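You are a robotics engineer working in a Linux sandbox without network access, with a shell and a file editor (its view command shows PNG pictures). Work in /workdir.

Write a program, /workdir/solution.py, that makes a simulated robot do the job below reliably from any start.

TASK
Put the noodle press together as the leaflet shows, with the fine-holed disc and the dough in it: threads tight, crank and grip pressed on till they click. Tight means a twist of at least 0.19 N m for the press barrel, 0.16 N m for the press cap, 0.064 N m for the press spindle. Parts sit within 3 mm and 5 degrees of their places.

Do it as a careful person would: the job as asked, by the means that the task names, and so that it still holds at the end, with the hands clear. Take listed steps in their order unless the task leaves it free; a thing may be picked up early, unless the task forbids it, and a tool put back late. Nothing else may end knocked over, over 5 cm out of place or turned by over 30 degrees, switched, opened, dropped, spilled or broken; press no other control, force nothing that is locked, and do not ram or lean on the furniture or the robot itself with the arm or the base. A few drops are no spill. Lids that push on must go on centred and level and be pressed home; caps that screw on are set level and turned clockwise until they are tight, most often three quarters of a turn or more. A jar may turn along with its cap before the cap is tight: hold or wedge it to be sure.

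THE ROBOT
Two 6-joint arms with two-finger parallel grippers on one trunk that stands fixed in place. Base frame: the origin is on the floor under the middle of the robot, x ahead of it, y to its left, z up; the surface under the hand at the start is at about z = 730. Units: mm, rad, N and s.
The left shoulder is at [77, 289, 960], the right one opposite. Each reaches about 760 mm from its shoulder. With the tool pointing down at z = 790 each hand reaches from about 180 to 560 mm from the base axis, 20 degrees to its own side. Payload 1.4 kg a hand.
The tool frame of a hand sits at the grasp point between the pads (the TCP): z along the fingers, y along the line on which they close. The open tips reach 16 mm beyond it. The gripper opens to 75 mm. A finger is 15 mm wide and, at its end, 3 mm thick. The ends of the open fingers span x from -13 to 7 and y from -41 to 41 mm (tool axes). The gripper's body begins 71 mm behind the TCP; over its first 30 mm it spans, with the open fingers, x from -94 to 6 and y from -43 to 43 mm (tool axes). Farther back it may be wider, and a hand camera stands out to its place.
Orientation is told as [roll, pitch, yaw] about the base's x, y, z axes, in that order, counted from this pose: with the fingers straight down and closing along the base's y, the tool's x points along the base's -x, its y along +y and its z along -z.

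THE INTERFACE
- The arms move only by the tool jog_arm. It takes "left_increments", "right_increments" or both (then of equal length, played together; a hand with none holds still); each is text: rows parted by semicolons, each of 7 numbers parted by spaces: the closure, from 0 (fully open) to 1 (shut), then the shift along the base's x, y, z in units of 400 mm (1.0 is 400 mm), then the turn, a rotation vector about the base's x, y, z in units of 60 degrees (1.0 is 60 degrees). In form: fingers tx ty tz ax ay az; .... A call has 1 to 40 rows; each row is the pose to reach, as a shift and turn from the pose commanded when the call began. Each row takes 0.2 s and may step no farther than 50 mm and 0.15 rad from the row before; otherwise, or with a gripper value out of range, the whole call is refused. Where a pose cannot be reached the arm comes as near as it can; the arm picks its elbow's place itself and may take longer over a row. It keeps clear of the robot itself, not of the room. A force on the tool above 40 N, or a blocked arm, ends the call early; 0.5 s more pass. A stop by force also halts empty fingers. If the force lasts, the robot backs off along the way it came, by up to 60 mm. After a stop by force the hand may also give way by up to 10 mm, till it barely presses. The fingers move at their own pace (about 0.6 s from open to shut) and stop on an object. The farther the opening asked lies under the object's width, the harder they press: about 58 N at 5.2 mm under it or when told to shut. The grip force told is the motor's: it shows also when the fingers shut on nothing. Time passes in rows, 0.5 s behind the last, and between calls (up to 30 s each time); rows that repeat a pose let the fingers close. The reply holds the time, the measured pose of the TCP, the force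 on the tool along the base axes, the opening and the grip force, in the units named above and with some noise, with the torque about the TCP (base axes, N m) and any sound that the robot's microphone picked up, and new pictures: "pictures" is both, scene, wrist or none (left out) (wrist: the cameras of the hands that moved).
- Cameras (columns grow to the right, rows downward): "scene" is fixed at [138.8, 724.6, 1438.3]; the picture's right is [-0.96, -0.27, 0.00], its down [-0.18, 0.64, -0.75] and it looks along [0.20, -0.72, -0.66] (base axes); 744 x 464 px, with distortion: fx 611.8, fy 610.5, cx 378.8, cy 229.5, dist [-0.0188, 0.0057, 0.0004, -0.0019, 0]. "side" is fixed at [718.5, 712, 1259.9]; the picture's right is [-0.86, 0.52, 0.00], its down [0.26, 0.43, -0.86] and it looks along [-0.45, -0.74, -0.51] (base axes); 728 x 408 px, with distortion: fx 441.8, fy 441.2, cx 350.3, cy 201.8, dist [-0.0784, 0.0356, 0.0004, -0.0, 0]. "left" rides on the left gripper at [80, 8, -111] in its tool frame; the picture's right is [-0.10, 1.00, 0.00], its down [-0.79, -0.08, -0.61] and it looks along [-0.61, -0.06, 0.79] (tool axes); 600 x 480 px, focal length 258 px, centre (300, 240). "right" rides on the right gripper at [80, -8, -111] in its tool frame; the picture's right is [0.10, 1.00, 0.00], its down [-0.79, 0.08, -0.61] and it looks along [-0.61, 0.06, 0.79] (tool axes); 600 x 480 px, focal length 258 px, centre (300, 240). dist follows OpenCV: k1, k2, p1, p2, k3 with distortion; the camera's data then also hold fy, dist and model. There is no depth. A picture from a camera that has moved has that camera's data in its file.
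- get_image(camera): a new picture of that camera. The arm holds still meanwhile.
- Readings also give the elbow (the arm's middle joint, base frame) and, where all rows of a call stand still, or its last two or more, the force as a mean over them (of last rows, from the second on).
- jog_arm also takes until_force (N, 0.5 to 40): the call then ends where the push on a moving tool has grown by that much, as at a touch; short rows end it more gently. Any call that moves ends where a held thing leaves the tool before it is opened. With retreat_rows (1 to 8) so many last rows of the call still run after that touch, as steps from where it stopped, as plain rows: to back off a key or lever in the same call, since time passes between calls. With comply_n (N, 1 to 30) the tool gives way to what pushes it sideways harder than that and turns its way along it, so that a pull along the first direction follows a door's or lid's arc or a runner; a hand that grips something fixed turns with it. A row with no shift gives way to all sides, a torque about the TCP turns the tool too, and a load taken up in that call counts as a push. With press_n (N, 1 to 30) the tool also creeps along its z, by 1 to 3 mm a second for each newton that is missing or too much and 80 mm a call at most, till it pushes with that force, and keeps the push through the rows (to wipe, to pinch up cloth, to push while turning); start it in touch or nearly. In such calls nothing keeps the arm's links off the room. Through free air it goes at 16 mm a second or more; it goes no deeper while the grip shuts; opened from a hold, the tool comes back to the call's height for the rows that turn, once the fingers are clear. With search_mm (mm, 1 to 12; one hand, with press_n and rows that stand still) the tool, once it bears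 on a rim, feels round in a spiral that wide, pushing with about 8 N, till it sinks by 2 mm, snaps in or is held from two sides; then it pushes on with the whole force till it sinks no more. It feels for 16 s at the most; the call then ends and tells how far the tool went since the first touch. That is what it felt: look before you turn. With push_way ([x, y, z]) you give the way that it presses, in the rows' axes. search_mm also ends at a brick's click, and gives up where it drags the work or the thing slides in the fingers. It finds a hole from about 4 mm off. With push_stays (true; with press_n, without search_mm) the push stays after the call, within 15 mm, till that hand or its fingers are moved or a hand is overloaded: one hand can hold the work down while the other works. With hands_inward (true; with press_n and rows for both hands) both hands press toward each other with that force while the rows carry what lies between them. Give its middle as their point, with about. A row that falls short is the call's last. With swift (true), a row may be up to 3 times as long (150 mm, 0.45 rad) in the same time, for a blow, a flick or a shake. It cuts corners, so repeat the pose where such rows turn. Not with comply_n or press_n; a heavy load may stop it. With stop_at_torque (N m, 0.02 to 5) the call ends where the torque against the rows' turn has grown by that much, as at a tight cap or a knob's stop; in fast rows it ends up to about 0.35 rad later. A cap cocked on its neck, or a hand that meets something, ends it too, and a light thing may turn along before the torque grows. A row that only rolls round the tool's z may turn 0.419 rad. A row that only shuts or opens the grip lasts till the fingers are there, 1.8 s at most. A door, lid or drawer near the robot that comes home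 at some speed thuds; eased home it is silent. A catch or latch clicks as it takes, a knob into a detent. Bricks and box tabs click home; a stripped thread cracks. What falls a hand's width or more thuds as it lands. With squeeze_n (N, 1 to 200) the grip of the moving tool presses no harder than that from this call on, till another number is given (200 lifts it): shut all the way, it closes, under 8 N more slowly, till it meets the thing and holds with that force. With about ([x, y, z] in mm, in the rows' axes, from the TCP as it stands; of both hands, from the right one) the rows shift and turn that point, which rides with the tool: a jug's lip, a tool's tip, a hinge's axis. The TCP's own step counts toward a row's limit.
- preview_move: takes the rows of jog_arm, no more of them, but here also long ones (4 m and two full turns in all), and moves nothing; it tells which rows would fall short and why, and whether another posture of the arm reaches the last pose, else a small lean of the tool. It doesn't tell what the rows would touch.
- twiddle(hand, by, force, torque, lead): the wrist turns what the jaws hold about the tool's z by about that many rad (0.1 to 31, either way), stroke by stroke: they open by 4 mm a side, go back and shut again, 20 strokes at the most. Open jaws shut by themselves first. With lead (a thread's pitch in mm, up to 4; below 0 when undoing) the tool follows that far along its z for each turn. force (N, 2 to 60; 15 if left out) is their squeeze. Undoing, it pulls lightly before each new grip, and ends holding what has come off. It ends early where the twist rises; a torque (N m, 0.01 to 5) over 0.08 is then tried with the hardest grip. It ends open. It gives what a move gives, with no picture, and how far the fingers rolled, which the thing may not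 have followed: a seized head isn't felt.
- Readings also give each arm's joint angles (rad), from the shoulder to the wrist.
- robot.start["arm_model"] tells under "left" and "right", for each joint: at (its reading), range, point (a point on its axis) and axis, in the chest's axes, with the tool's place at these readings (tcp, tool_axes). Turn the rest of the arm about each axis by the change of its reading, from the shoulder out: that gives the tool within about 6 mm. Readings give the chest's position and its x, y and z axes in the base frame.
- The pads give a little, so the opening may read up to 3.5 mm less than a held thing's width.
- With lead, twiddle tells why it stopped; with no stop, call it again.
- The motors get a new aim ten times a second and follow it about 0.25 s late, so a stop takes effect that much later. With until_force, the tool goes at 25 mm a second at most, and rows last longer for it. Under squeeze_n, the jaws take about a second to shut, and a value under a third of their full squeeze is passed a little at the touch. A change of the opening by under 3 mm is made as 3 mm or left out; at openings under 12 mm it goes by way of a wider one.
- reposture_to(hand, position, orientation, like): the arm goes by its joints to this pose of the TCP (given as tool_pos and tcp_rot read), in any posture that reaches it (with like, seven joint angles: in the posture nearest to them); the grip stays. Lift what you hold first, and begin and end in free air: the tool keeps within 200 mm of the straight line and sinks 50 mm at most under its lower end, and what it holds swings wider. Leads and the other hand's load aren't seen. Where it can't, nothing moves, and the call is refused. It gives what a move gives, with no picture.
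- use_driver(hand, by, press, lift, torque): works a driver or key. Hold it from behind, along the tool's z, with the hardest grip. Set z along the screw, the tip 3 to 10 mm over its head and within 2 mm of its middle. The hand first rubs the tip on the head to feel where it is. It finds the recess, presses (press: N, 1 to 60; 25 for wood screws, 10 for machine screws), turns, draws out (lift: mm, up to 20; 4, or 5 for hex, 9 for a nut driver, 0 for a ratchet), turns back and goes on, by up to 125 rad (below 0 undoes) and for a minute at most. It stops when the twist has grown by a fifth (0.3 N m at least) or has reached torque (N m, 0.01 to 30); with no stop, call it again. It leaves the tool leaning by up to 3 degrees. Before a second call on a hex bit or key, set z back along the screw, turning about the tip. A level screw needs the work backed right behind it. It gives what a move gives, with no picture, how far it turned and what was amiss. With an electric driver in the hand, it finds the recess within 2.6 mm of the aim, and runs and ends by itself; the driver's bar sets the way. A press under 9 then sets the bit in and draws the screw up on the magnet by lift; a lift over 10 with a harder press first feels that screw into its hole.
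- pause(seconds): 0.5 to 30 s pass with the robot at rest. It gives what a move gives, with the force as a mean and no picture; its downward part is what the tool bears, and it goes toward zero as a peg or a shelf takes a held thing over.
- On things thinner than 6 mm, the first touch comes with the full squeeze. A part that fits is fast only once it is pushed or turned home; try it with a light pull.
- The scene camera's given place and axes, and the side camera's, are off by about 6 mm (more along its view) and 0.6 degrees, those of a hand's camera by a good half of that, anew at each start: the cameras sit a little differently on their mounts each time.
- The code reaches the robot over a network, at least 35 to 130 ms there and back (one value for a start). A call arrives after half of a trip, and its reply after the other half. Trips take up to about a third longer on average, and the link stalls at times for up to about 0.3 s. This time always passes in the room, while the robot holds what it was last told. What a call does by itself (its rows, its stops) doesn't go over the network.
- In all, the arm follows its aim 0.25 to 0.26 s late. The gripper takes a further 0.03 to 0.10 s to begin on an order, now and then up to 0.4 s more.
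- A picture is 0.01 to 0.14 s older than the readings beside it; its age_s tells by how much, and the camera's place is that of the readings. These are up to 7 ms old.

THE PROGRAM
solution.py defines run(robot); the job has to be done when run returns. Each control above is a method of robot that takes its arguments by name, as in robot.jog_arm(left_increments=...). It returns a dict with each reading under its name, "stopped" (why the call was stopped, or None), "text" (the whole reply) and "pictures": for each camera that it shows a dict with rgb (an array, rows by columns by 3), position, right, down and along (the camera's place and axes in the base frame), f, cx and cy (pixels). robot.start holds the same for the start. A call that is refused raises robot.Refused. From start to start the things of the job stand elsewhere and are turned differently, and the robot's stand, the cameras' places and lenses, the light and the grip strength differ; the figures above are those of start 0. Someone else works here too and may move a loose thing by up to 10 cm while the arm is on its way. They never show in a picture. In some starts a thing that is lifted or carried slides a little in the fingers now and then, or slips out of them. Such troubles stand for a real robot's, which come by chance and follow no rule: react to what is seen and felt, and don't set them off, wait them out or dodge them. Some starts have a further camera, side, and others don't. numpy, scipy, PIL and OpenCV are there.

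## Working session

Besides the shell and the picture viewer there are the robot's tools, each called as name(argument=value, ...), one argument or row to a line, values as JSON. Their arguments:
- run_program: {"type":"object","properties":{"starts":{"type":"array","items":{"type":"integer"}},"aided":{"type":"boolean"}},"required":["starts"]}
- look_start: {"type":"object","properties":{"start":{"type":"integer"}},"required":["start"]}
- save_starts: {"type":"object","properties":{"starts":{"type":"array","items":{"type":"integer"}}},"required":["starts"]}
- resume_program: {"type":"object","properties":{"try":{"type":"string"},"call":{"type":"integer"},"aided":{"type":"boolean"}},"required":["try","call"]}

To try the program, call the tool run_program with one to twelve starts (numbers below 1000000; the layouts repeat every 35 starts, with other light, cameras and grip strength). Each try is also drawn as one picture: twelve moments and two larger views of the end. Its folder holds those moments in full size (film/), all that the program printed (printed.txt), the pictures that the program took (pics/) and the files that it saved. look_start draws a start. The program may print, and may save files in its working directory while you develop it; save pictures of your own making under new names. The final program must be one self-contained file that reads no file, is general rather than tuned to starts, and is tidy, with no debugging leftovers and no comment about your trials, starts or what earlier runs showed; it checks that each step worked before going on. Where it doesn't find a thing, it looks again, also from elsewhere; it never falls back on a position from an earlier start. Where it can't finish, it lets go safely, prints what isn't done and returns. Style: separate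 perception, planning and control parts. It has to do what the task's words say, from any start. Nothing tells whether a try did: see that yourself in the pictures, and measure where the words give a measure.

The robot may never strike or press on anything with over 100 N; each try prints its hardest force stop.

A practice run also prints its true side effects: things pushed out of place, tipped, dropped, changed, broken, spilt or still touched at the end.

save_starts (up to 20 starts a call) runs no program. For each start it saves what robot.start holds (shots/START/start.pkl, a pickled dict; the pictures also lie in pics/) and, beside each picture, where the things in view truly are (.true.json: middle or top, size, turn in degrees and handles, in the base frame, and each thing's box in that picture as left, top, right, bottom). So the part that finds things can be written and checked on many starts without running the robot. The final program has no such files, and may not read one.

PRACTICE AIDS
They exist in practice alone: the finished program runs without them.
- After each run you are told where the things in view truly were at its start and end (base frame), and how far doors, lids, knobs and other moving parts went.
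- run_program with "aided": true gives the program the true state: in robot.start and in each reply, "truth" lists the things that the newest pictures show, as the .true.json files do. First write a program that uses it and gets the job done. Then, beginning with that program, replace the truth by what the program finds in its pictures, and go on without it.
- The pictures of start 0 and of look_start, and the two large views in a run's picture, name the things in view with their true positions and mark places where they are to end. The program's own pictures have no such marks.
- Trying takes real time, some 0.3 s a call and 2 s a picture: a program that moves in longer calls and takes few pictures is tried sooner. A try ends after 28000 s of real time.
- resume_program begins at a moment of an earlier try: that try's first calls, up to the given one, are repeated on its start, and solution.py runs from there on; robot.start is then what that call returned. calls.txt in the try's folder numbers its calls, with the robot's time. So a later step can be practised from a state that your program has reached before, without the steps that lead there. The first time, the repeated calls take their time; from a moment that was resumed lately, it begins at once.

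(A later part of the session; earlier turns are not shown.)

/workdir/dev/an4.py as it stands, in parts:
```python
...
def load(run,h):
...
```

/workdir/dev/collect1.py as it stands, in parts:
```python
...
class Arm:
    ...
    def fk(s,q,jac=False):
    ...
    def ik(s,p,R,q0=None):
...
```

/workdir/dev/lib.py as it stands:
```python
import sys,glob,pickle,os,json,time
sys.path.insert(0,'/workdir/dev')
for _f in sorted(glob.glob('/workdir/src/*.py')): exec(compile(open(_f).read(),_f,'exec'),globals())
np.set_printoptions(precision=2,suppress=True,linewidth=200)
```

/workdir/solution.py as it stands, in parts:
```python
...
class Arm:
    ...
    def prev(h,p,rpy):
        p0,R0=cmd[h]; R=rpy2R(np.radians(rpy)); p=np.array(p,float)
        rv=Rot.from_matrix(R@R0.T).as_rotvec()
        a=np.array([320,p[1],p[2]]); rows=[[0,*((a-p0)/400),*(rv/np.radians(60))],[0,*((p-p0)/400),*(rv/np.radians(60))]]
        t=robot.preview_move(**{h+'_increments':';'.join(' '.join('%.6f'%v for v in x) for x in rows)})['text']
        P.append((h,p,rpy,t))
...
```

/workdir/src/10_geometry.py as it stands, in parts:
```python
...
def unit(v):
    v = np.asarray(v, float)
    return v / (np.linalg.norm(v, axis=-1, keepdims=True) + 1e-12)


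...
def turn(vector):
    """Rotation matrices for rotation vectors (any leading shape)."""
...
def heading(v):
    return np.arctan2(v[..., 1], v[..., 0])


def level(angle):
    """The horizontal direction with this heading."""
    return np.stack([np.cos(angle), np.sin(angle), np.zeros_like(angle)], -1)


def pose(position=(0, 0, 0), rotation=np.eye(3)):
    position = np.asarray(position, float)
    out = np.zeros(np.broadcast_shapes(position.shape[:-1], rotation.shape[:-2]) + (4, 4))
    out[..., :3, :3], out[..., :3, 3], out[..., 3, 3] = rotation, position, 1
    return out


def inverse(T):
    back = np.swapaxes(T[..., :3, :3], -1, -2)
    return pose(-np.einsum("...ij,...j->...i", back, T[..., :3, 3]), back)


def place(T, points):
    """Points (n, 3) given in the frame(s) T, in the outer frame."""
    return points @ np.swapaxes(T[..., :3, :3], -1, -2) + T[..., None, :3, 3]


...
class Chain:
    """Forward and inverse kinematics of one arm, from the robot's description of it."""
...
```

View /workdir/dev/v/a.jpg

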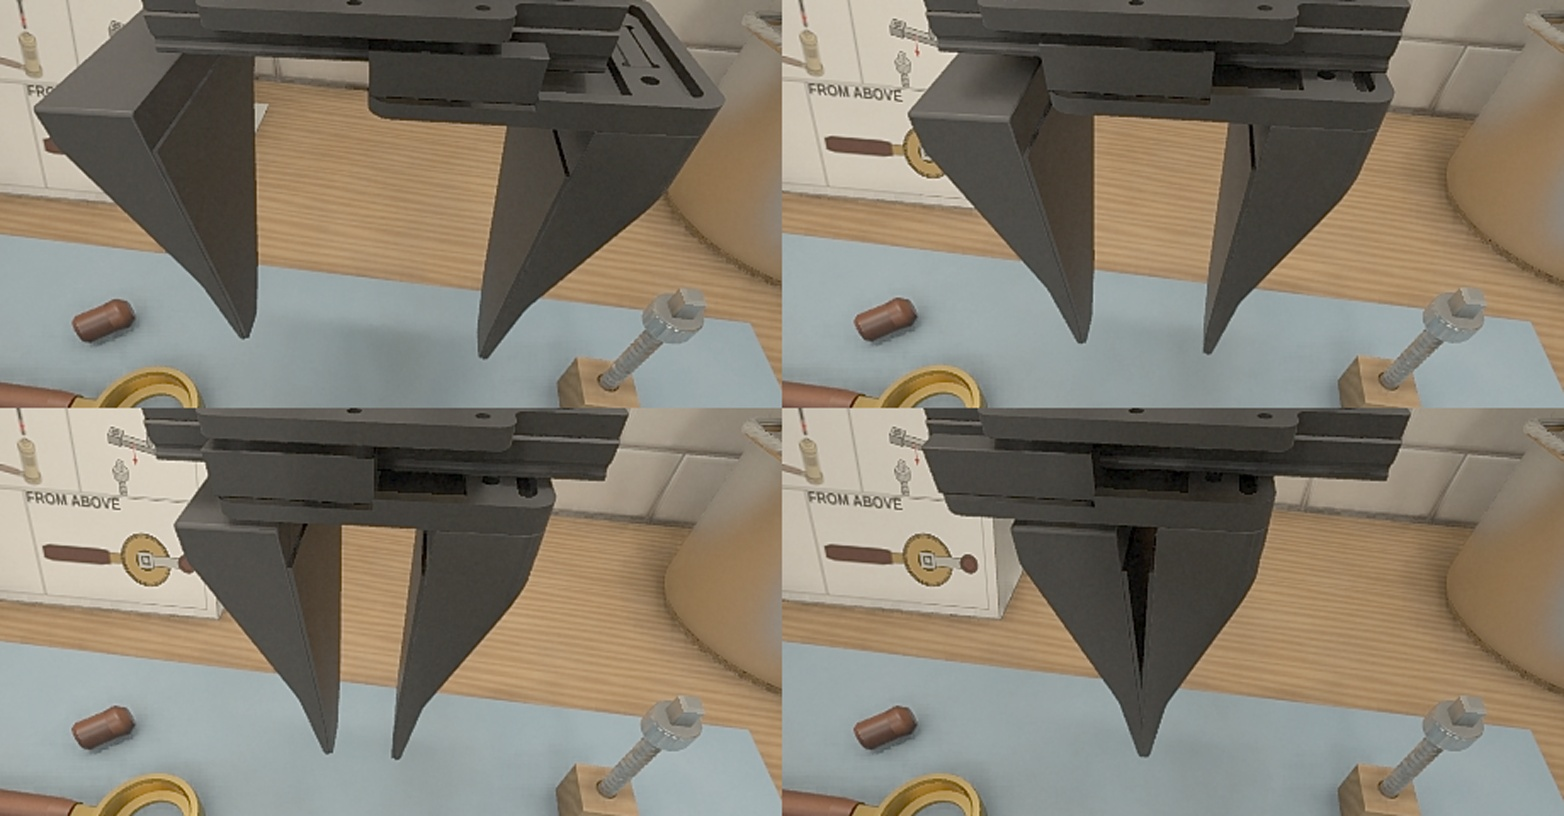

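```bash
cd /workdir; cat > dev/fing.py <<'E'
from lib import *
from scipy.ndimage import map_coordinates as mc
def nominal(h):
    P=[];R=[]
    for s in range(35):
        d=pickle.load(open(f'shots/{s}/start.pkl','rb')); c=d['pictures'][h]; T=pose(d[h+'_tool_pos'],Rotation.from_euler('xyz',d[h+'_tcp_rot']).as_matrix()@FINGERS_DOWN)
        M=inverse(T)@pose(c['position'],np.array([c['right'],c['down'],c['along']]).T); P.append(M[:3,3]);R.append(M[:3,:3])
    print(h,np.mean(P,0),np.std(P,0),Rotation.from_matrix(R).mean().as_rotvec().round(4).tolist())
    return pose(np.mean(P,0),Rotation.from_matrix(R).mean().as_matrix())
M={h:nominal(h) for h in('left','right')}
segs=[((60,136),(225,320),6,6),((257,295),(256,120),-15,-55),((45,103),(125,50),4,-12),((655,220),(535,300),-5,-5),((515,316),(495,348),0,0),((480,320),(500,180),-15,-45),((715,88),(665,30),4,-8)]
def back(p,x):
    u=np.array([599-(80+p[0]/1.7),479-(60+p[1]/1.7)]); r=M['right'][:3,:3]@np.r_[(u-[300,240])/257.9,1]; o=M['right'][:3,3]; return o+r*(x-o[0])/r[0]
S0=np.array([[back(a,xa),back(b,xb)] for a,b,xa,xb in segs]); side=np.sign(S0[:,0,1])
pics=[]
for s in range(35):
    d=pickle.load(open(f'shots/{s}/start.pkl','rb'))
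    for h in M: pics.append((h,len(pics),75.,d['pictures'][h]['rgb']))
L=pickle.load(open('runs/006_start0/log.pkl','rb'))
for i in (12,13,14): pics.append(('right',1,L[i]['right_grip_width'],cv2.imdecode(L[i]['pictures']['right']['rgb'],1)[:,:,::-1]))
gs=[cv2.GaussianBlur(p[3].astype(np.float32).mean(2),(0,0),0.6) for p in pics]
def proj(S,m,h,w):
    S=S.copy(); S[:,:,1]+=side[:,None]*(w-75)/2
    C=pose(m[:3],turn(m[3:]*1e-3))@pose(M[h][:3,3]*0,np.eye(3)); C=pose(M[h][:3,3]+m[:3],turn(m[3:]*1e-3)@M[h][:3,:3])
    c=place(inverse(C),S.reshape(-1,3)); return (c[:,:2]/c[:,2:]*257.9+[300,240]).reshape(-1,2,2)
S=S0.copy(); m=np.zeros((70,6)); m[:,:3]=[1,-3.3,2]; m[:]=0
sgn=np.array([1,-1,-1,-1,-1,1,1])
t=np.linspace(0,1,14)
def nrm(U): d=unit(U[:,1]-U[:,0]); return np.c_[-d[:,1],d[:,0]]*sgn[:,None]
for it,rg in enumerate((22,22,12,6,4,3)):
    obs=[]
    for (h,k,w,_),g in zip(pics,gs):
        U=proj(S,m[k],h,w); P=U[:,:1]+t[None,:,None]*(U[:,1:]-U[:,:1]); N=nrm(U); o=np.arange(-rg,rg+.1,.5)
        Q=P[:,:,None]+o[None,None,:,None]*N[:,None,None]; pr=mc(g,[Q[...,1],Q[...,0]],order=1); gr=pr[...,2:]-pr[...,:-2]
        sc=gr*(np.roll(pr,3,-1)[...,1:-1]<75); j=np.clip(sc.argmax(-1),1,gr.shape[-1]-2); f=lambda d:np.take_along_axis(gr,(j+d)[...,None],-1)[...,0]
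        off=o[1:-1][j]+0.5*np.clip(0.5*(f(-1)-f(1))/(f(-1)-2*f(0)+f(1)-1e-6),-1,1); ok=f(0)>8
        if w<75: ok[[2,3,6]]=False
        obs.append((P+off[...,None]*N[:,None],ok))
    def r1(S,mk,i):
        h,k,w,_=pics[i]; U=proj(S,mk,h,w); return np.sum((obs[i][0]-U[:,:1])*nrm(U)[:,None],-1)[obs[i][1]]
    sig=np.r_[[3]*3,[6]*3]; fs=max(.3,rg/8)
    for gn in range(4):
        n=S.size; H=np.zeros((n+420,)*2); b=np.zeros(n+420)
        for i,(h,k,w,_) in enumerate(pics):
            r=r1(S,m[k],i); J=np.array([(r1(S,m[k]+1e-3*e,i)-r)/1e-3 for e in np.eye(6)]+([(r1(S+1e-3*e.reshape(S.shape),m[k],i)-r)/1e-3 for e in np.eye(n)])).T
            ww=1/(1+(r/fs)**2)/0.5**2*(5 if w<75 else 1); ix=np.r_[n+6*k+np.arange(6),np.arange(n)]; H[np.ix_(ix,ix)]+=J.T@(J*ww[:,None]); b[ix]+=J.T@(ww*r)
        ps=np.r_[np.full(n,3. if it<2 else 6),np.tile(sig,70)]; x=np.r_[(S-S0).ravel(),m.ravel()]
        dx=-np.linalg.solve(H+np.diag(ps**-2.),b+x/ps**2); S=S+dx[:n].reshape(S.shape); m=m+dx[n:].reshape(70,6)
    R=[np.median(np.abs(r1(S,m[p[1]],i))) for i,p in enumerate(pics)]; print(rg,np.percentile(R,[50,90,100]),np.mean([o[1].mean(1) for o in obs],0))
print(S.round(1).tolist()); print('mount sd',m.std(0),'L',m[0::2].mean(0),'R',m[1::2].mean(0)); print(m[[0,1,14,15]])
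# closed fingertip in start 0 (right)
g=cv2.imdecode(L[16]['pictures']['right']['rgb'],1).mean(2); ys,xs=np.nonzero(g[205:230,290:330]<70); y=ys.min(); print('tip px',290+xs[ys<=y+1].mean(),205+y-.5)
C=pose(M['right'][:3,3]+m[1,:3],turn(m[1,3:]*1e-3)@M['right'][:3,:3]); r=C[:3,:3]@np.r_[(np.array([290+xs[ys<=y+1].mean(),205+y-.5])-[300,240])/257.9,1]; print(C[:3,3]+r*(16-C[2,3])/r[2])
E
time python3 dev/fing.py
```

```text
left [  80.39    7.85 -110.79] [0.21 0.21 0.17] [-0.4966, -0.5475, 1.6015]
right [  80.44   -7.94 -111.13] [0.42 0.34 0.24] [-0.5339, -0.4839, 1.4154]
22 [0.42 0.84 2.24] [0.97 0.14 0.71 0.97 1.   0.1  0.63]
22 [0.65 1.32 2.72] [0.99 0.15 0.81 0.97 0.97 0.1  0.71]
12 [0.43 0.96 2.21] [0.97 0.07 0.54 0.97 0.9  0.08 0.69]
6 [0.19 0.44 0.91] [0.93 0.   0.44 0.97 0.99 0.06 0.68]
4 [0.13 0.24 0.43] [0.88 0.   0.37 0.97 0.99 0.05 0.66]
3 [0.11 0.25 0.4 ] [0.82 0.   0.46 0.97 0.99 0.06 0.66]
[[[7.6, 63.7, -61.6], [6.4, 40.8, -2.6]], [[-15.0, 43.5, 12.5], [-55.0, 45.0, -32.2]], [[-6.7, 47.3, -74.8], [-14.5, 50.9, -72.2]], [[8.3, -56.5, -45.7], [8.4, -42.1, -11.2]], [[6.4, -43.7, -6.3], [6.5, -40.5, 11.5]], [[-11.6, -38.3, 12.8], [-46.0, -28.3, -16.6]], [[4.3, -55.5, -74.4], [-2.4, -58.0, -72.3]]]
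mount sd [2.76 2.1  3.91 4.32 4.49 3.32] L [-0.47 -0.26  1.73  0.34  0.1  -0.11] R [ 0.21  0.33 -1.67 -0.42 -0.19 -0.01]
[[-0.48 -3.28  0.94 -1.59 -0.02  2.75]
 [ 1.06 -2.77  2.93  1.48  2.52  0.65]
 [ 1.12  1.97 -2.62  2.31 -1.66 -1.31]
 [-0.77 -0.18  0.06 -4.22  5.67  6.3 ]]
tip px 306.42857142857144 213.5
[ 5.37  0.21 16.  ]
real	0m8.662s
user	0m8.557s
sys	0m0.280s
```

```bash
cd /workdir; sed -i 's/^sgn=.*/sgn=np.array([1,-1,-1,-1,-1,1,1]); sgn[[1,5]]*=-1/; s/\[...,1:-1\]<75/[...,1:-1]<95/' dev/fing.py; sed -i 's/(45,103),(125,50),4,-12/(45,103),(105,63),4,-8/' dev/fing.py; cat >> dev/fing.py <<'E'
ims=[]
for i in (0,1,14,21):
    h,k,w,rgb=pics[i]; im=cv2.resize(np.ascontiguousarray(rgb[:,:,::-1]),None,fx=2,fy=2,interpolation=cv2.INTER_CUBIC)
    for a,b in proj(S,m[k],h,w): cv2.line(im,tuple(((a*2+.5)*16).astype(int)),tuple(((b*2+.5)*16).astype(int)),(0,0,255),1,cv2.LINE_AA,4)
    ims.append(cv2.rotate(im[380:860,130:1070],cv2.ROTATE_180))
cv2.imwrite('dev/v/a.jpg',cv2.resize(np.vstack([np.hstack(ims[:2]),np.hstack(ims[2:4])]),None,fx=.7,fy=.7,interpolation=cv2.INTER_AREA))
E
python3 dev/fing.py | tail -10
```

```text
4 [0.14 0.21 0.72] [0.89 0.87 0.9  0.97 0.99 0.99 0.51]
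3 [0.12 0.19 0.56] [0.84 0.87 0.91 0.97 0.99 0.99 0.51]
[[[10.8, 60.6, -62.8], [10.8, 36.5, -4.3]], [[3.9, 32.0, -6.4], [-37.5, 34.9, -49.6]], [[4.0, 58.9, -68.2], [-8.0, 58.9, -68.2]], [[7.1, -57.5, -45.6], [7.8, -42.5, -11.3]], [[5.1, -44.5, -6.2], [5.5, -41.0, 11.6]], [[-11.7, -38.2, 14.1], [-44.3, -40.0, -21.8]], [[4.0, -57.5, -73.9], [-7.9, -57.6, -73.8]]]
mount sd [2.96 2.   4.66 5.72 3.67 6.03] L [-1.42 -0.12  3.43  2.72  0.15  0.42] R [ 0.81  0.35 -3.14 -3.25 -0.26 -0.67]
[[ -2.17  -2.55   4.45   5.75   1.78   5.49]
 [  2.49  -4.17   2.3   -0.28 -11.44  -7.98]
 [  0.48   1.72  -1.58   3.51  -3.25  -2.4 ]
 [ -0.37  -1.38  -0.82  -7.29   4.13  -3.56]]
tip px 306.42857142857144 213.5
[ 4.09 -0.14 16.  ]
```

View /workdir/dev/v/a.jpg

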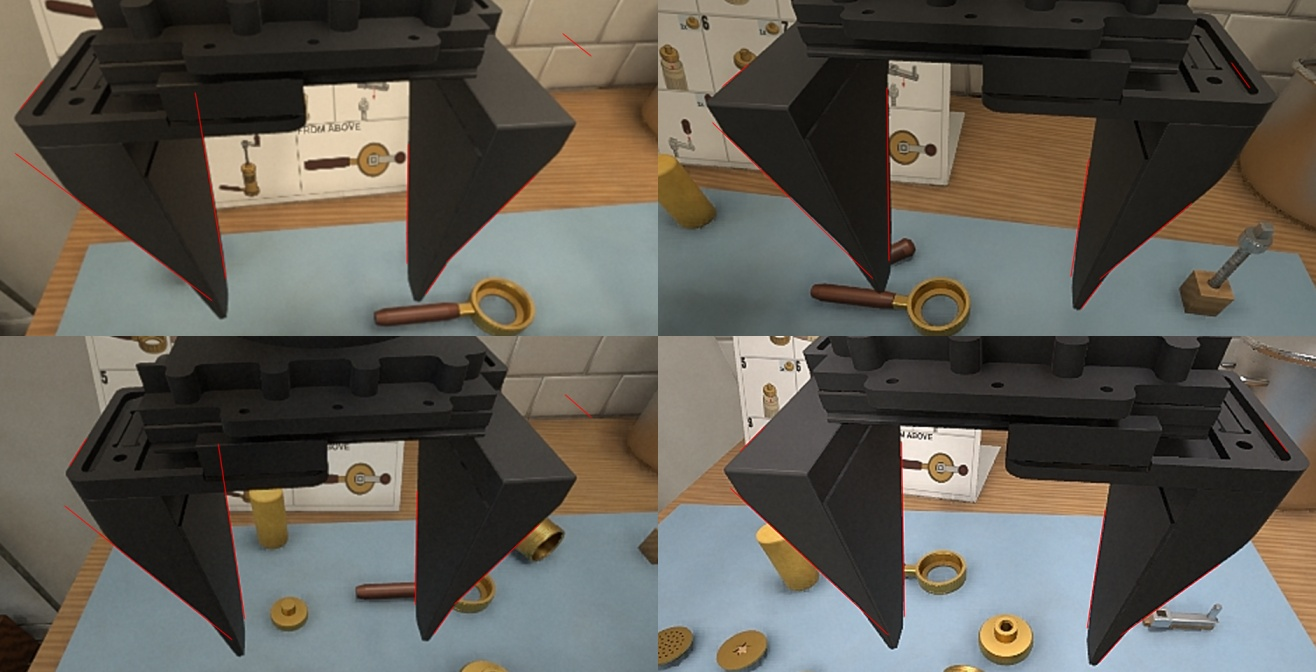

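```bash
cd /workdir; python3 - <<'E'
s=open('dev/fing.py').read()
s=s.replace("S[:,:,1]+=side[:,None]*(w-75)/2","S[:,:,1]+=side[:,None]*(w-75)/2; S[:,:,1]*=-1 if h=='left' else 1")
s=s.replace("def nrm(U):","def nrm(U,h):").replace("*sgn[:,None]","*sgn[:,None]*(-1 if h=='left' else 1)").replace("nrm(U);","nrm(U,h);").replace("nrm(U)[","nrm(U,h)[")
s=s.replace("(715,88),(665,30),4,-8","(718,90),(675,42),4,-5").replace("(22,22,12,6,4,3)","(14,14,12,8,6,4,3,3)")
open('dev/fing.py','w').write(s)
E
python3 dev/fing.py | tail -9
```

```text
3 [0.13 0.22 0.35] [0.85 0.99 0.56 0.97 0.99 1.   0.96]
[[[6.6, 64.7, -61.1], [8.9, 38.4, -4.1]], [[-9.7, 36.8, 7.4], [-49.5, 39.1, -37.3]], [[5.3, 33.8, -70.5], [-7.0, 33.3, -71.0]], [[6.9, -57.9, -45.2], [7.2, -43.2, -10.8]], [[5.1, -44.5, -6.1], [5.2, -41.3, 11.7]], [[-11.2, -37.9, 13.9], [-42.2, -39.3, -23.5]], [[4.1, -52.0, -76.4], [-5.1, -51.7, -76.5]]]
mount sd [ 2.66  1.43  3.01  5.33  5.28 10.23] L [-0.26 -1.45  0.43 -3.72  2.84 -8.49] R [-0.15 -1.06 -0.26 -3.91 -2.93 -8.71]
[[ -0.91  -2.79   1.51   0.36   1.09   4.7 ]
 [  1.38  -2.72   4.38   4.93  -6.41   0.77]
 [  1.16  -0.63  -4.43  -7.26   4.81 -17.26]
 [ -0.98  -2.17   2.2   -4.07  -3.49  -7.72]]
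tip px 306.42857142857144 213.5
[ 5.09 -0.25 16.  ]
```

```bash
cd /workdir; python3 - <<'E'
s=open('dev/fing.py').read()
s=s.replace("o=M['right'][:3,3]; return","o=M['right'][:3,3]+[1,-3,2.5]; return").replace("3. if it<2 else 6","0.05 if it<3 else 1 if it<5 else 5").replace("(14,14,12,8,6,4,3,3)","(16,12,8,6,5,4,3,3,3)")
open('dev/fing.py','w').write(s)
E
python3 dev/fing.py | tail -12
```

```text
4 [0.15 0.25 0.42] [0.98 0.99 0.81 0.97 0.99 1.   0.93]
3 [0.14 0.27 0.47] [0.91 0.99 0.82 0.97 0.99 1.   0.92]
3 [0.14 0.26 0.55] [0.9  0.99 0.79 0.97 0.98 1.   0.93]
3 [0.14 0.28 0.49] [0.9  0.99 0.74 0.96 0.98 1.   0.93]
[[[6.3, 63.4, -57.7], [5.9, 39.5, 1.8]], [[-12.9, 38.6, 14.5], [-49.8, 39.6, -33.2]], [[6.2, 37.9, -78.8], [-6.4, 37.2, -79.4]], [[6.0, -58.2, -43.2], [6.1, -43.5, -8.3]], [[6.2, -43.4, -3.2], [6.4, -40.0, 14.8]], [[-7.6, -37.5, 13.7], [-41.2, -39.4, -21.7]], [[4.3, -50.2, -77.9], [-4.9, -50.0, -78.1]]]
mount sd [ 2.65  1.95  2.67  5.2   4.73 11.47] L [-0.29 -0.83  0.53 -2.63  2.27 -6.  ] R [-0.3  -0.85  0.08 -2.51 -2.28 -6.19]
[[ -0.91  -2.13   1.45   0.9    0.95   7.99]
 [  1.37  -1.71   3.47   4.38  -0.79  10.04]
 [  1.07   0.35  -4.01  -4.64   3.84 -12.63]
 [ -0.64  -0.23   1.84   1.9   -4.02   6.45]]
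tip px 306.42857142857144 213.5
[ 5.37  0.17 16.  ]
```

```bash
cd /workdir; python3 - <<'E'
s=open('dev/fing.py').read()
s=s.replace("if w<75: ok[[2,3,6]]=False","ok[[2,6]]=False\n        if w<75: ok[3]=False").replace("0.05 if it<3 else 1 if it<5 else 5","0.05 if it<2 else 0.4")
s=s.replace("(655,220),(535,300),-5,-5","(655,220),(535,300),6,6").replace("(515,316),(495,348),0,0","(515,316),(495,348),6,6").replace("(256,120),-15,-55","(256,120),-13,-50").replace("(500,180),-15,-45","(500,180),-9,-42")
open('dev/fing.py','w').write(s)
E
python3 dev/fing.py | tail -9
```

```text
3 [0.09 0.13 0.31] [0.91 0.99 0.   0.97 0.99 1.   0.  ]
[[[7.6, 62.3, -58.2], [4.4, 41.3, 2.5]], [[-13.1, 38.4, 13.7], [-49.6, 39.7, -32.3]], [[4.0, 61.3, -64.7], [-8.0, 53.6, -67.4]], [[4.8, -61.5, -47.6], [6.5, -47.2, -17.7]], [[6.1, -44.7, -10.2], [5.9, -41.9, 6.5]], [[-8.8, -37.3, 12.6], [-41.4, -39.5, -20.8]], [[4.0, -60.6, -73.1], [-5.0, -54.7, -76.7]]]
mount sd [2.84 2.14 3.46 3.51 2.68 2.47] L [-0.23  0.05  1.29 -0.57  0.22 -0.38] R [-0.5   0.14  0.68 -1.79  0.87  0.22]
[[-1.15 -2.93  2.14 -0.68  3.01  3.12]
 [ 0.7  -2.29  5.28  2.17  1.11  6.07]
 [ 2.08  2.2  -4.39 -0.11 -4.16 -2.02]
 [-2.16 -1.06  4.17 -3.6   6.21  0.6 ]]
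tip px 306.42857142857144 213.5
[ 6.17 -0.   16.  ]
```

```bash
cd /workdir; cat > src/15_shapes.py <<'E'
# =============================================================================
# Shapes of the parts and of the hand
# =============================================================================

class Lathe:
    """A body of revolution about z, from its section: (radius, z) corners, anticlockwise."""

    GRID, RIM = 0.25, 12.0

    def __init__(self, section, at=np.eye(4)):
        self.section, self.at = np.array(section, float), at
        a, b = self.section, np.roll(self.section, -1, 0)
        self.origin = np.array([0.0, a[:, 1].min() - self.RIM])
        self.span = a.max(0) + self.RIM - self.origin
        r, z = np.meshgrid(*[np.arange(0, s + self.GRID, self.GRID) for s in self.span], indexing="ij")
        cells = np.stack([np.maximum(r, 1e-3), z], -1) + self.origin
        nearest, inside = np.full(r.shape, np.inf), np.zeros(r.shape, bool)
        for p, q in zip(a, b):
            if p[0] == 0 and q[0] == 0:
                continue
            share = np.clip((cells - p) @ (q - p) / ((q - p) @ (q - p)), 0, 1)
            nearest = np.minimum(nearest, np.linalg.norm(cells - p - share[..., None] * (q - p), axis=-1))
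            if p[1] != q[1]:
                crossing = p[0] + (cells[..., 1] - p[1]) * (q[0] - p[0]) / (q[1] - p[1])
                inside ^= ((p[1] > cells[..., 1]) != (q[1] > cells[..., 1])) & (cells[..., 0] < crossing)
        self.table = np.where(inside, -nearest, nearest).astype(np.float32)

    def distance(self, points):
        cell = np.stack([np.hypot(points[..., 0], points[..., 1]), points[..., 2]], -1) - self.origin
        near = np.clip(cell, 0, self.span)
        i, j = np.moveaxis(np.rint(near / self.GRID - 1e-3).astype(int), -1, 0)
        return self.table[i, j] + np.linalg.norm(cell - near, axis=-1)

    def edges(self, eye, step):
        """Points and tangents on the creases and on the outline seen from eye."""
        points, tangents = [], []
        for before, corner, after in zip(np.roll(self.section, 1, 0), self.section, np.roll(self.section, -1, 0)):
            if corner[0] > 0:
                angles = np.linspace(0, 2 * np.pi, max(12, int(2 * np.pi * corner[0] / step)), endpoint=False)
                points.append(corner[0] * level(angles) + corner[1] * Z)
                tangents.append(level(angles + np.pi / 2))
            dr, dz = after - corner
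            if dz <= 0:
                continue
            cosine = (corner[0] + dr / dz * (eye[2] - corner[1])) / (np.hypot(eye[0], eye[1]) + 1e-9)
            if abs(cosine) < 1:
                count = max(1, int(np.hypot(dr, dz) / step))
                shares = ((np.arange(count) + 0.5) / count)[:, None]
                for sign in (-1, 1):
                    out = level(heading(eye) + sign * np.arccos(cosine))
                    points.append((corner[0] + shares * dr) * out + (corner[1] + shares * dz) * Z)
                    tangents.append(np.tile(unit(dr * out + dz * Z), (count, 1)))
        return np.vstack(points), np.vstack(tangents)

    def corners(self):
        ring = level(np.linspace(0, 2 * np.pi, 24, endpoint=False))
        return np.vstack([r * ring + z * Z for r, z in self.section])


class Block:
    """A box between two corners."""

    def __init__(self, low, high, at=np.eye(4)):
        self.low, self.high, self.at = np.array(low, float), np.array(high, float), at

    def distance(self, points):
        over = np.maximum(self.low - points, points - self.high)
        return np.linalg.norm(np.maximum(over, 0), axis=-1) + np.minimum(over.max(-1), 0)

    def corners(self):
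        return np.array([np.where(pick, self.high, self.low) for pick in np.ndindex(2, 2, 2)])

    def edges(self, eye, step):
        points, tangents = [], []
        for axis, way in enumerate(np.eye(3)):
            length = self.high[axis] - self.low[axis]
            count = max(2, int(length / step))
            for corner in self.corners():
                if corner[axis] == self.low[axis]:
                    points.append(corner + np.outer((np.arange(count) + 0.5) / count * length, way))
                    tangents.append(np.tile(way, (count, 1)))
        return np.vstack(points), np.vstack(tangents)


class Shape:
    """A thing's form: the union of some solids, less some holes."""

    def __init__(self, *solids, holes=(), colour=None):
        self.solids, self.holes, self.colour = solids, holes, colour
        self.corners = np.vstack([place(solid.at, solid.corners()) for solid in solids])
        self.middle = (self.corners.min(0) + self.corners.max(0)) / 2
        self.radius = np.linalg.norm(self.corners - self.middle, axis=1).max()

    def distance(self, points):
        """Signed distance of points in the shape's own frame."""
        def to(solid):
            return solid.distance((points - solid.at[:3, 3]) @ solid.at[:3, :3])

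        out = np.min([to(solid) for solid in self.solids], 0)
        for hole in self.holes:
            out = np.maximum(out, -to(hole))
        return out

    def blocks(self, starts, ways, lengths):
        """Which of the rays pass through the shape within their lengths."""
        hit = np.zeros(len(starts), bool)
        middle = np.sum((self.middle - starts) * ways, 1)
        along = np.maximum(0, middle - self.radius)
        last = np.minimum(lengths, middle + self.radius)
        live = np.flatnonzero(along < last)
        while len(live):
            room = self.distance(starts[live] + along[live, None] * ways[live])
            hit[live[room < -0.2]] = True
            along[live] += np.maximum(room, 0.8)
            live = live[(room >= -0.2) & (along[live] < last[live])]
        return hit

    def edges(self, eye, step):
        """Edges in sight from eye: points, their normals across the view, and whether on the outline.

        On the outline the normal points away from the shape.
        """
        points, tangents = [], []
        for solid in self.solids + tuple(self.holes):
            p, t = solid.edges(place(inverse(solid.at), eye[None])[0], step)
            points.append(place(solid.at, p))
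            tangents.append(t @ solid.at[:3, :3].T)
        points, tangents = np.vstack(points), np.vstack(tangents)
        ways = unit(eye - points)
        seen = np.abs(self.distance(points)) < 0.4
        seen &= ~self.blocks(points + 0.5 * ways, ways, np.inf)
        points, ways = points[seen], ways[seen]
        normals = unit(np.cross(tangents[seen], ways))
        eyes = np.tile(eye, (len(points), 1))
        covered = [self.blocks(eyes, unit(points + sign * 0.7 * normals - eye), np.inf) for sign in (1, -1)]
        normals[covered[0] & ~covered[1]] *= -1
        return points, normals, covered[0] != covered[1]


BOARD_TOP, TABLE_TOP = 742.0, 730.0
BOARD_HALF = np.array([180.0, 430.0])
ALONG_X = pose(rotation=turn(np.pi / 2 * Y))

# Each part's frame has its origin in the middle of its underside and z up, as the leaflet draws it.
SHAPES = {
    "ring": Shape(Lathe([(21, 0), (31, 0), (31, 19), (25.5, 19), (25.5, 6), (21, 6)]), colour="brass"),
    "handle": Shape(Lathe([(0, 46), (8, 46), (9.5, 56), (9.5, 121), (7, 131), (0, 131)], pose([0, 0, 9.5]) @ ALONG_X),
                    colour="wood"),
    "disc": Shape(Lathe([(0, 0), (24.5, 0), (24.5, 2), (0, 2)]), colour="brass"),
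    "barrel": Shape(Lathe([(22, 0), (25, 0), (25, 110), (22, 110)]), colour="brass"),
    "dough": Shape(Lathe([(0, 0), (19, 0), (20.5, 2), (20.5, 80), (19, 82), (0, 82)]), colour="dough"),
    "piston": Shape(Lathe([(0, 0), (21.5, 0), (21.5, 10), (8, 10), (8, 24), (0, 24)]), colour="brass"),
    "cap": Shape(Lathe([(25.5, 0), (29, 0), (29, 15), (10, 15), (10, 30), (5.5, 30), (5.5, 11), (25.5, 11)]),
                 colour="brass"),
    "spindle": Shape(Lathe([(0, 0), (5, 0), (5, 97), (11, 97), (11, 109), (0, 109)]),
                     Block([-4.5, -4.5, 109], [4.5, 4.5, 119]), colour="steel"),
    "block": Shape(Block([-17, -17, 0], [17, 17, 35]), colour="wood"),
    "crank": Shape(Block([-9.5, -9.5, 0], [9.5, 9.5, 10]), Block([9, -6, 0], [59.5, 6, 6]),
                   Lathe([(0, 6), (4, 6), (4, 28), (0, 28)], pose([53, 0, 0])),
                   holes=[Block([-4.7, -4.7, -0.01], [4.7, 4.7, 10.01])], colour="steel"),
    "grip": Shape(Lathe([(4.3, 0), (9, 0), (10.5, 3), (11.5, 27), (7, 35), (0, 35), (0, 23), (4.3, 23)]), colour="wood"),
}
E
cat > src/20_sight.py <<'E'
# =============================================================================
# Perception: pictures and the calibration of the arms
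# =============================================================================

SIDES = ("left", "right")
MIRROR = {"left": np.array([1.0, -1.0, 1.0]), "right": np.ones(3)}
FULL_OPENING = 75.0

# Edges of the open right hand's fingers as its camera sees them; the finger lies to their left.
FINGER_EDGES = np.array([[[8.1, 62.2, -59.5], [4.9, 41.2, 1.2]],
                         [[-12.6, 38.3, 12.4], [-49.1, 39.6, -33.6]],
                         [[7.0, -47.3, -19.0], [5.3, -61.6, -48.9]],
                         [[6.4, -42.0, 5.2], [6.6, -44.8, -11.5]],
                         [[-40.9, -39.6, -22.1], [-8.3, -37.4, 11.3]]])
# Corners (x, thickness, z) of a finger's tip and of its root.
FINGER_PIECES = ([(7, 0, 16), (-10, 0, 16), (7, 4, 16), (-10, 4, 16), (7, 0, -20), (-40, 0, -20), (7, 12, -20), (-40, 8, -20)],
                 [(7, 0, -20), (-40, 0, -20), (7, 12, -20), (-40, 8, -20), (7, 26, -48), (7, 26, -74), (7, 0, -74),
                  (-62, 0, -42), (-94, 0, -74), (-94, 26, -74)])
PALM = Block([-94, -66, -100], [8, 66, -55])


def sample(image, pixels):
    """The image's values at pixel positions of any shape (..., 2)."""
    flat = pixels.reshape(-1, 2).astype(np.float32)
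    rows = np.pad(flat, ((0, -len(flat) % 1024), (0, 0))).reshape(-1, 1024, 2)
    values = cv2.remap(image, rows, None, cv2.INTER_LINEAR, borderMode=cv2.BORDER_REPLICATE)
    return values.reshape((-1,) + image.shape[2:])[:len(flat)].reshape(pixels.shape[:-1] + image.shape[2:])


def peak_offset(values, index):
    """Where between its neighbours the peak at index lies, along the last axis."""
    index = np.clip(index, 1, values.shape[-1] - 2)
    a, b, c = (np.take_along_axis(values, (index + k)[..., None], -1)[..., 0] for k in (-1, 0, 1))
    return index + np.clip(0.5 * (a - c) / (a - 2 * b + c - 1e-9), -1, 1)


class Shot:
    """A picture of a hand camera, with the state of its arm."""

    def __init__(self, side, picture, q, lean, load, opening):
        self.side, self.q, self.lean, self.load, self.opening = side, q, lean, load, opening
        self.rgb = picture["rgb"]
        self.focal, self.centre = picture["f"], np.array([picture["cx"], picture["cy"]])
        self.slack = np.zeros(6)
        self.tool = self.camera = self.free = self._tones = None
        self.border = np.zeros((0, 4))

    def project(self, points, camera=None):
        camera = self.camera if camera is None else camera
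        local = (points - camera[:3, 3]) @ camera[:3, :3]
        return self.centre + self.focal * local[..., :2] / np.maximum(local[..., 2:], 1.0)

    def local_rays(self, pixels):
        return unit(np.concatenate([(pixels - self.centre) / self.focal, np.ones(pixels.shape[:-1] + (1,))], -1))

    def on_plane(self, pixels, height):
        """Where the rays of these pixels meet a level plane."""
        rays = self.local_rays(pixels) @ self.camera[:3, :3].T
        return self.camera[:3, 3] + rays * (height - self.camera[2, 3]) / np.minimum(rays[..., 2:], -1e-3)

    def sees(self, pixels):
        """Whether these pixels lie in the picture and clear of the hand."""
        return sample(self.free, pixels) > 0

    def mask_hand(self, mount):
        """Marks the pixels that the hand covers, and the picture's margin."""
        hand = np.zeros(self.rgb.shape[:2], np.uint8)
        pieces = [PALM.corners()]
        for sign in (-1, 1):
            pieces += [(np.array(piece) + self.opening / 2 * Y) * [1, sign, 1] for piece in FINGER_PIECES]
        for piece in pieces:
            cv2.fillConvexPoly(hand, cv2.convexHull(np.rint(self.project(piece, mount)).astype(np.int32)), 1)
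        hand[int(self.project(PALM.corners(), mount)[:, 1].mean()):] = 1
        self.free = 1 - cv2.dilate(hand, np.ones((7, 7), np.uint8))
        self.free[:3] = self.free[:, :3] = self.free[:, -3:] = 0

    @property
    def tones(self):
        """Colour against the board's: (linear picture, warmth, yellowness, brightness)."""
        if self._tones is None:
            image = cv2.GaussianBlur(self.rgb.astype(np.float32), (0, 0), 0.7) + 6
            warmth = np.log(image[..., 0] / image[..., 2])
            lit = (self.free > 0) & (image[..., 1] > 0.6 * np.median(image[self.free > 0][:, 1]))
            coolest = np.percentile(warmth[lit], 8)
            image /= np.median(image[lit & (warmth < coolest + 0.08)], 0)
            red, green, blue = np.moveaxis(np.log(image), -1, 0)
            self._tones = image, red - blue, green - 0.6 * red - 0.4 * blue, green
        return self._tones

    def forget_tones(self):
        self._tones = None

    def find_border(self):
        """Finds points where the blue board borders on the wooden table, with outward normals."""
        image, warmth, yellowness, brightness = self.tones
        blue = cv2.morphologyEx(((warmth < 0.3) & (brightness > -1.0)).astype(np.uint8), cv2.MORPH_OPEN, np.ones((3, 3)))
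        outlines = [c[::4, 0] for c in cv2.findContours(blue, cv2.RETR_LIST, cv2.CHAIN_APPROX_NONE)[0] if len(c) > 60]
        if not outlines:
            return
        pixels = np.vstack(outlines).astype(float)
        soft = cv2.GaussianBlur(blue.astype(np.float32), (0, 0), 2.5)
        normals = -unit(np.stack([sample(cv2.Sobel(soft, cv2.CV_32F, *d), pixels) for d in ((1, 0), (0, 1))], -1))
        steps = np.arange(-4, 5.1, 0.5)
        across = pixels[:, None] + steps[:, None] * normals[:, None]
        colours = sample(image, across)
        profile = colours[..., 2] - colours[..., 0]
        inner, outer = profile[:, :3].mean(1), profile[:, -3:].mean(1)
        share = np.clip((profile - outer[:, None]) / np.maximum(inner - outer, 1e-3)[:, None], 0, 1)
        edge = pixels + (steps[0] - 0.25 + 0.5 * share.sum(1))[:, None] * normals
        good = (self.sees(across).all(1) & (sample(warmth, pixels - 7 * normals) < 0.17)
                & (sample(warmth, across[:, -1]) > 0.55) & (sample(yellowness, across[:, -1]) < 0.05))
        self.border = np.c_[edge, normals][good]


class Calibration:
    """Where the hands truly are, given what the motors read, and where the board lies.

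    An arm's error is a joint offset, a sag under gravity and a play against the way of its last motion
    (6 numbers each), and its camera's seat on the hand (6 more). All are fitted, with the board's place,
    to the board's borders and the fingers' edges in the hand cameras' pictures.
    """

    EXPECTED = np.r_[np.zeros(6), np.array([0, 1, 1, 4, 4, 0, -2.8, -1, -0.3, -1.4, -1.7, -0.7]) * 1e-3, np.zeros(6)]
    SPREAD = np.r_[np.full(6, 0.03), np.array([0.1, 1.5, 3, 6, 8, 0.1] + [1.0] * 6) * 1e-3, [3.0] * 3, [0.005] * 3]
    SLACK = 0.002

    def __init__(self, start):
        self.chains = {side: Chain(start, side) for side in SIDES}
        self.errors = {side: self.EXPECTED.copy() for side in SIDES}
        self.seats, self.finger_pixels = {}, {}
        for side in SIDES:
            view = start["pictures"][side]
            axes = Rotation.from_matrix(np.array([view["right"], view["down"], view["along"]]).T).as_matrix()
            self.seats[side] = inverse(read_pose(start, side)) @ pose(view["position"], axes)
        self.board = None
        self.shots = []

    @property
    def board_pose(self):
        return pose([self.board[0], self.board[1], BOARD_TOP], turn(self.board[2] * Z))

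    def mount(self, side, errors=None):
        seat = (self.errors[side] if errors is None else errors)[18:]
        return pose(self.seats[side][:3, 3] + seat[:3], turn(seat[3:]) @ self.seats[side][:3, :3])

    def _terms(self, side, q, lean, load):
        gravity = self.chains[side].gravity(q, load)
        return np.stack(np.broadcast_arrays(np.ones(6), gravity, lean), -2)

    def bend(self, side, q, lean=0.0, load=0.0):
        """True joint angles less the motors' readings q."""
        return np.sum(self._terms(side, q, lean, load) * self.errors[side][:18].reshape(3, 6), -2)

    def locate(self, shot):
        true = shot.q + self.bend(shot.side, shot.q, shot.lean, shot.load) + shot.slack
        shot.tool = self.chains[shot.side].fk(true)
        shot.camera = shot.tool @ self.mount(shot.side)

    def add(self, shot):
        shot.mask_hand(self.mount(shot.side))
        shot.find_border()
        self.locate(shot)
        self.shots.append(shot)

    def measure_fingers(self, side):
        """Finds the open fingers' edges in the mean of the side's pictures."""
        shots = [s for s in self.shots if s.side == side and s.opening > FULL_OPENING - 1]
        grey = cv2.GaussianBlur(np.mean([s.rgb.mean(2) for s in shots], 0).astype(np.float32), (0, 0), 0.6)
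        errors = self.errors[side]
        for reach in (14, 8, 4, 3):
            points, normals = self._finger_lines(side, errors, shots[0])
            steps = np.arange(-reach, reach + 0.1, 0.5)
            profile = sample(grey, points[..., None, :] + steps[:, None] * normals[..., None, :])
            slope = np.gradient(profile, axis=-1)
            offsets = steps[0] + 0.5 * peak_offset(slope, slope.argmax(-1))
            self.finger_pixels[side] = (points + offsets[..., None] * normals, shots[0])

            def misfit(seat):
                return np.r_[self._finger_misfit(side, np.r_[errors[:18], seat]), seat / self.SPREAD[18:]]

            errors[18:] = least_squares(misfit, errors[18:], loss="soft_l1", x_scale=self.SPREAD[18:]).x
        for shot in shots:
            shot.mask_hand(self.mount(side))

    def _finger_lines(self, side, errors, shot):
        ends = shot.project(FINGER_EDGES * MIRROR[side], self.mount(side, errors))
        way = ends[:, 1:] - ends[:, :1]
        normals = unit(way[..., ::-1] * [-1, 1]) * MIRROR[side][1]
        return ends[:, :1] + np.linspace(0, 1, 12)[:, None] * way, normals

    def _finger_misfit(self, side, errors):
        pixels, shot = self.finger_pixels[side]
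        points, normals = self._finger_lines(side, errors, shot)
        return np.sum((pixels - points) * normals, -1).ravel() / 1.5

    def guess_board(self):
        """A first place for the board: the rectangle that holds most of the borders seen."""
        points, normals = [], []
        for shot in self.shots:
            here = shot.on_plane(shot.border[:, :2], BOARD_TOP)
            along = shot.on_plane(shot.border[:, :2] + shot.border[:, :1:-1] * [-1, 1], BOARD_TOP) - here
            near = np.linalg.norm(here - shot.camera[:3, 3], axis=1) < 650
            points.append(here[near, :2])
            normals.append(unit(np.cross(along, Z))[near, :2] * np.sign(np.linalg.det(shot.camera[:3, :3])) * -1)
        points, normals = np.vstack(points), np.vstack(normals)
        yaw = np.angle(np.sum(np.exp(4j * heading(normals)))) / 4
        axes = turn(yaw * Z)[:2, :2]
        points, normals = points @ axes, normals @ axes
        middle = []
        for k in range(2):
            on = np.abs(normals[:, k]) > 0.95
            votes = points[on, k] - np.sign(normals[on, k]) * BOARD_HALF[k]
            support = np.exp(-0.5 * ((votes[:, None] - votes) / 25) ** 2).sum(1)
            middle.append(votes[support.argmax()])
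        self.board = np.r_[axes @ middle, yaw]

    def _border_misfit(self, shot, camera, board, which=None):
        """Distances (pixels) of the shot's border points from the board's four borders, or from one each."""
        local = inverse(pose([board[0], board[1], BOARD_TOP], turn(board[2] * Z))) @ camera
        outward = np.array([X, -X, Y, -Y])
        on_border = outward * np.repeat(BOARD_HALF, 2)[:, None]
        beyond = np.sum((local[:3, 3] - on_border) * outward, 1) > 0
        on_border[beyond, 2] = TABLE_TOP - BOARD_TOP
        planes = unit(np.cross(np.cross(Z, outward), local[:3, 3] - on_border)) @ local[:3, :3]
        misfit = shot.focal * shot.local_rays(shot.border[:, :2]) @ planes.T
        if which is None:
            return np.where(shot.border[:, 2:] @ unit(planes[:, :2]).T > 0.9, np.abs(misfit), np.inf)
        return misfit[np.arange(len(misfit)), which]

    def _shot_equations(self, shot, gate):
        """Normal equations of one shot in (its joint angles, its camera's seat, the board)."""
        apart = self._border_misfit(shot, shot.camera, self.board)
        which = apart.argmin(1)
        used = apart.min(1) < gate
        true = shot.q + self.bend(shot.side, shot.q, shot.lean, shot.load) + shot.slack
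        misfit = self._border_misfit(shot, shot.camera, self.board, which)[used]
        tiny, errors = 1e-5, self.errors[shot.side]
        cameras = list(self.chains[shot.side].fk(true + tiny * np.eye(6)) @ self.mount(shot.side))
        cameras += [shot.tool @ self.mount(shot.side, errors + step) for step in tiny * np.eye(24)[18:]]
        moved = [self._border_misfit(shot, camera, self.board, which) for camera in cameras]
        moved += [self._border_misfit(shot, shot.camera, self.board + step, which) for step in tiny * np.eye(3)]
        slopes = (np.array(moved).T[used] - misfit[:, None]) / tiny
        weights = 1 / (1 + (4 * misfit / gate) ** 2) / max(1.0, gate / 4) ** 2
        return slopes.T @ (slopes * weights[:, None]), slopes.T @ (weights * misfit), misfit

    def solve(self, gates):
        """Refits everything, counting border points within each gate (pixels) in turn.

        Returns, for each side, how many points agree in the end.
        """
        spread = np.r_[self.SPREAD, self.SPREAD, 300, 300, 0.3]
        for gate in gates:
            state = np.r_[[self.errors[side] - self.EXPECTED for side in SIDES]].ravel()
            normal, pull = np.diag(spread ** -2.0), np.r_[state, 0, 0, 0] / spread ** 2
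            follow, agreeing = [], dict.fromkeys(SIDES, 0)
            for shot in self.shots:
                if len(shot.border) < 8:
                    continue
                H, g, misfit = self._shot_equations(shot, gate)
                agreeing[shot.side] += int(np.sum(np.abs(misfit) < 1))
                first = 24 * SIDES.index(shot.side)
                spreads = np.zeros((15, 51))
                spreads[:6, first:first + 18] = np.hstack([np.diag(t) for t in self._terms(shot.side, shot.q, shot.lean, shot.load)])
                spreads[6:12, first + 18:first + 24], spreads[12:, 48:] = np.eye(6), np.eye(3)
                own = np.linalg.inv(H[:6, :6] + np.eye(6) / self.SLACK ** 2)
                own_pull, coupling = g[:6] + shot.slack / self.SLACK ** 2, H[:6] @ spreads
                normal += spreads.T @ H @ spreads - coupling.T @ own @ coupling
                pull += spreads.T @ g - coupling.T @ own @ own_pull
                follow.append((shot, own, own_pull, coupling))
            for side in self.finger_pixels:
                first, errors = 24 * SIDES.index(side), self.errors[side]
                misfit = self._finger_misfit(side, errors)
                slopes = np.array([self._finger_misfit(side, errors + step) - misfit for step in 1e-5 * np.eye(24)]).T / 1e-5
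                weights = 1 / (1 + (2 * misfit) ** 2)
                normal[first:first + 24, first:first + 24] += slopes.T @ (slopes * weights[:, None])
                pull[first:first + 24] += slopes.T @ (weights * misfit)
            step = -np.linalg.solve(normal, pull)
            self.errors["left"] += step[:24]
            self.errors["right"] += step[24:48]
            self.board += step[48:]
            self.covariance = np.linalg.inv(normal)
            for shot, own, own_pull, coupling in follow:
                shot.slack = shot.slack - own @ (own_pull + coupling @ step)
            for shot in self.shots:
                self.locate(shot)
        return agreeing


def read_pose(reply, side):
    """The tool's pose as the motors tell it."""
    return pose(reply[side + "_tool_pos"], Rotation.from_euler("xyz", reply[side + "_tcp_rot"]).as_matrix() @ FINGERS_DOWN)
E
cat > dev/t2.py <<'E'
from lib import *
DB=np.array([5,14,10,12,7,8])*1e-3
def loadlog(run,cal=None):
    L=pickle.load(open(f'runs/{run}/log.pkl','rb')); cal=cal or Calibration(L[0]); out={}; prev={}
    for i,d in enumerate(L):
        for h in SIDES:
            ch=cal.chains[h]; q=(np.array(d[h+'_joint angles'])[ch.MOVING]+ch.ik(read_pose(d,h)))/2
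            pq,lean=prev.get(h,(q,np.zeros(6))); lean=np.where(np.abs(q-pq)>.003,np.sign(q-pq),lean); prev[h]=q,lean
            if h in d['pictures'] and i:
                c=dict(d['pictures'][h]); c['rgb']=cv2.imdecode(c['rgb'],1)[:,:,::-1].copy()
                s=Shot(h,c,q,lean,0.,d[h+'_grip_width']); cal.add(s); s.forget_tones(); out[i]=s
    return cal,out,L
if __name__=='__main__':
  for run in('004_start7','004_start0'):
    t=time.time(); cal,S,L=loadlog(run); print(time.time()-t)
    for h in SIDES: cal.measure_fingers(h); print(cal.errors[h][18:])
    cal.guess_board(); print(cal.board,[t['centre'] for t in L[0]['truth'] if 'board' in t['name']])
    t=time.time(); print(cal.solve((60,40,25,15,8,5,3,2,2)),time.time()-t,cal.board)
    for h in SIDES: print((cal.errors[h][:18]*1e3).round(1),cal.errors[h][18:21],cal.errors[h][21:]*1e3)
    print(np.std([s.slack for s in cal.shots],0)*1e3)
  cal,S,L=loadlog('006_start0',cal); print(cal.solve((10,5,3,2,2)),cal.board)
  for s in cal.shots: s.forget_tones()
  pickle.dump(({k:v.__dict__ for k,v in S.items()},cal.board,cal.errors),open('dev/s006.pkl','wb'))
E
python3 dev/t2.py
```

```text
2.16062593460083
[ 2.61  2.57 -5.53 -0.   -0.   -0.  ]
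[-0.94 -1.    3.43 -0.   -0.    0.  ]
[460.87 -90.26  -0.02] [[469.0, -70.0, 753.0]]
{'left': 5005, 'right': 7469} 1.8557989597320557 [471.89 -66.61   0.01]
[-4.2  7.2 -4.1  4.7 12.8 51.1  0.   0.6 -0.7  5.5  1.   0.  -1.7  0.1  0.3 -0.9 -1.2 -1. ] [ 4.92  3.22 -9.22] [-1.45 -5.73 -3.26]
[  0.1 -16.1  16.6 -29.  -30.4 -13.7   0.    2.1  -1.8  14.4  -0.8   0.   -2.   -0.8   0.4  -0.5  -1.9  -0.5] [ 0.08 -1.53 -0.46] [-5.53 -0.13  1.36]
[1.17 1.43 1.55 1.4  1.84 0.94]
2.190678119659424
[-0.04 -2.91  1.24 -0.   -0.    0.  ]
[ 1.49 -2.67  4.73  0.   -0.    0.  ]
[368.24 -58.73  -0.03] [[369.0, -70.0, 753.0]]
{'left': 4371, 'right': 5224} 1.8357079029083252 [359.39 -72.32  -0.01]
[  6.7  -1.5   1.3  17.9  -6.6 -11.4   0.    1.   -0.8   8.8   9.    0.   -3.2  -0.3   0.3  -1.1  -1.6   0.4] [ 0.7  -3.02 -0.76] [ 1.37 -1.6   0.14]
[  6.3 -15.1  12.9  28.6  24.2 -17.5   0.    1.4  -0.5   8.8   4.6  -0.   -2.3  -0.7   0.2  -1.5  -1.4  -0.4] [ 1.63 -2.28  4.09] [ 4.08 -2.09  1.62]
[0.81 0.76 0.7  0.69 1.55 0.75]
{'left': 5902, 'right': 8194} [359.49 -72.8   -0.01]
```

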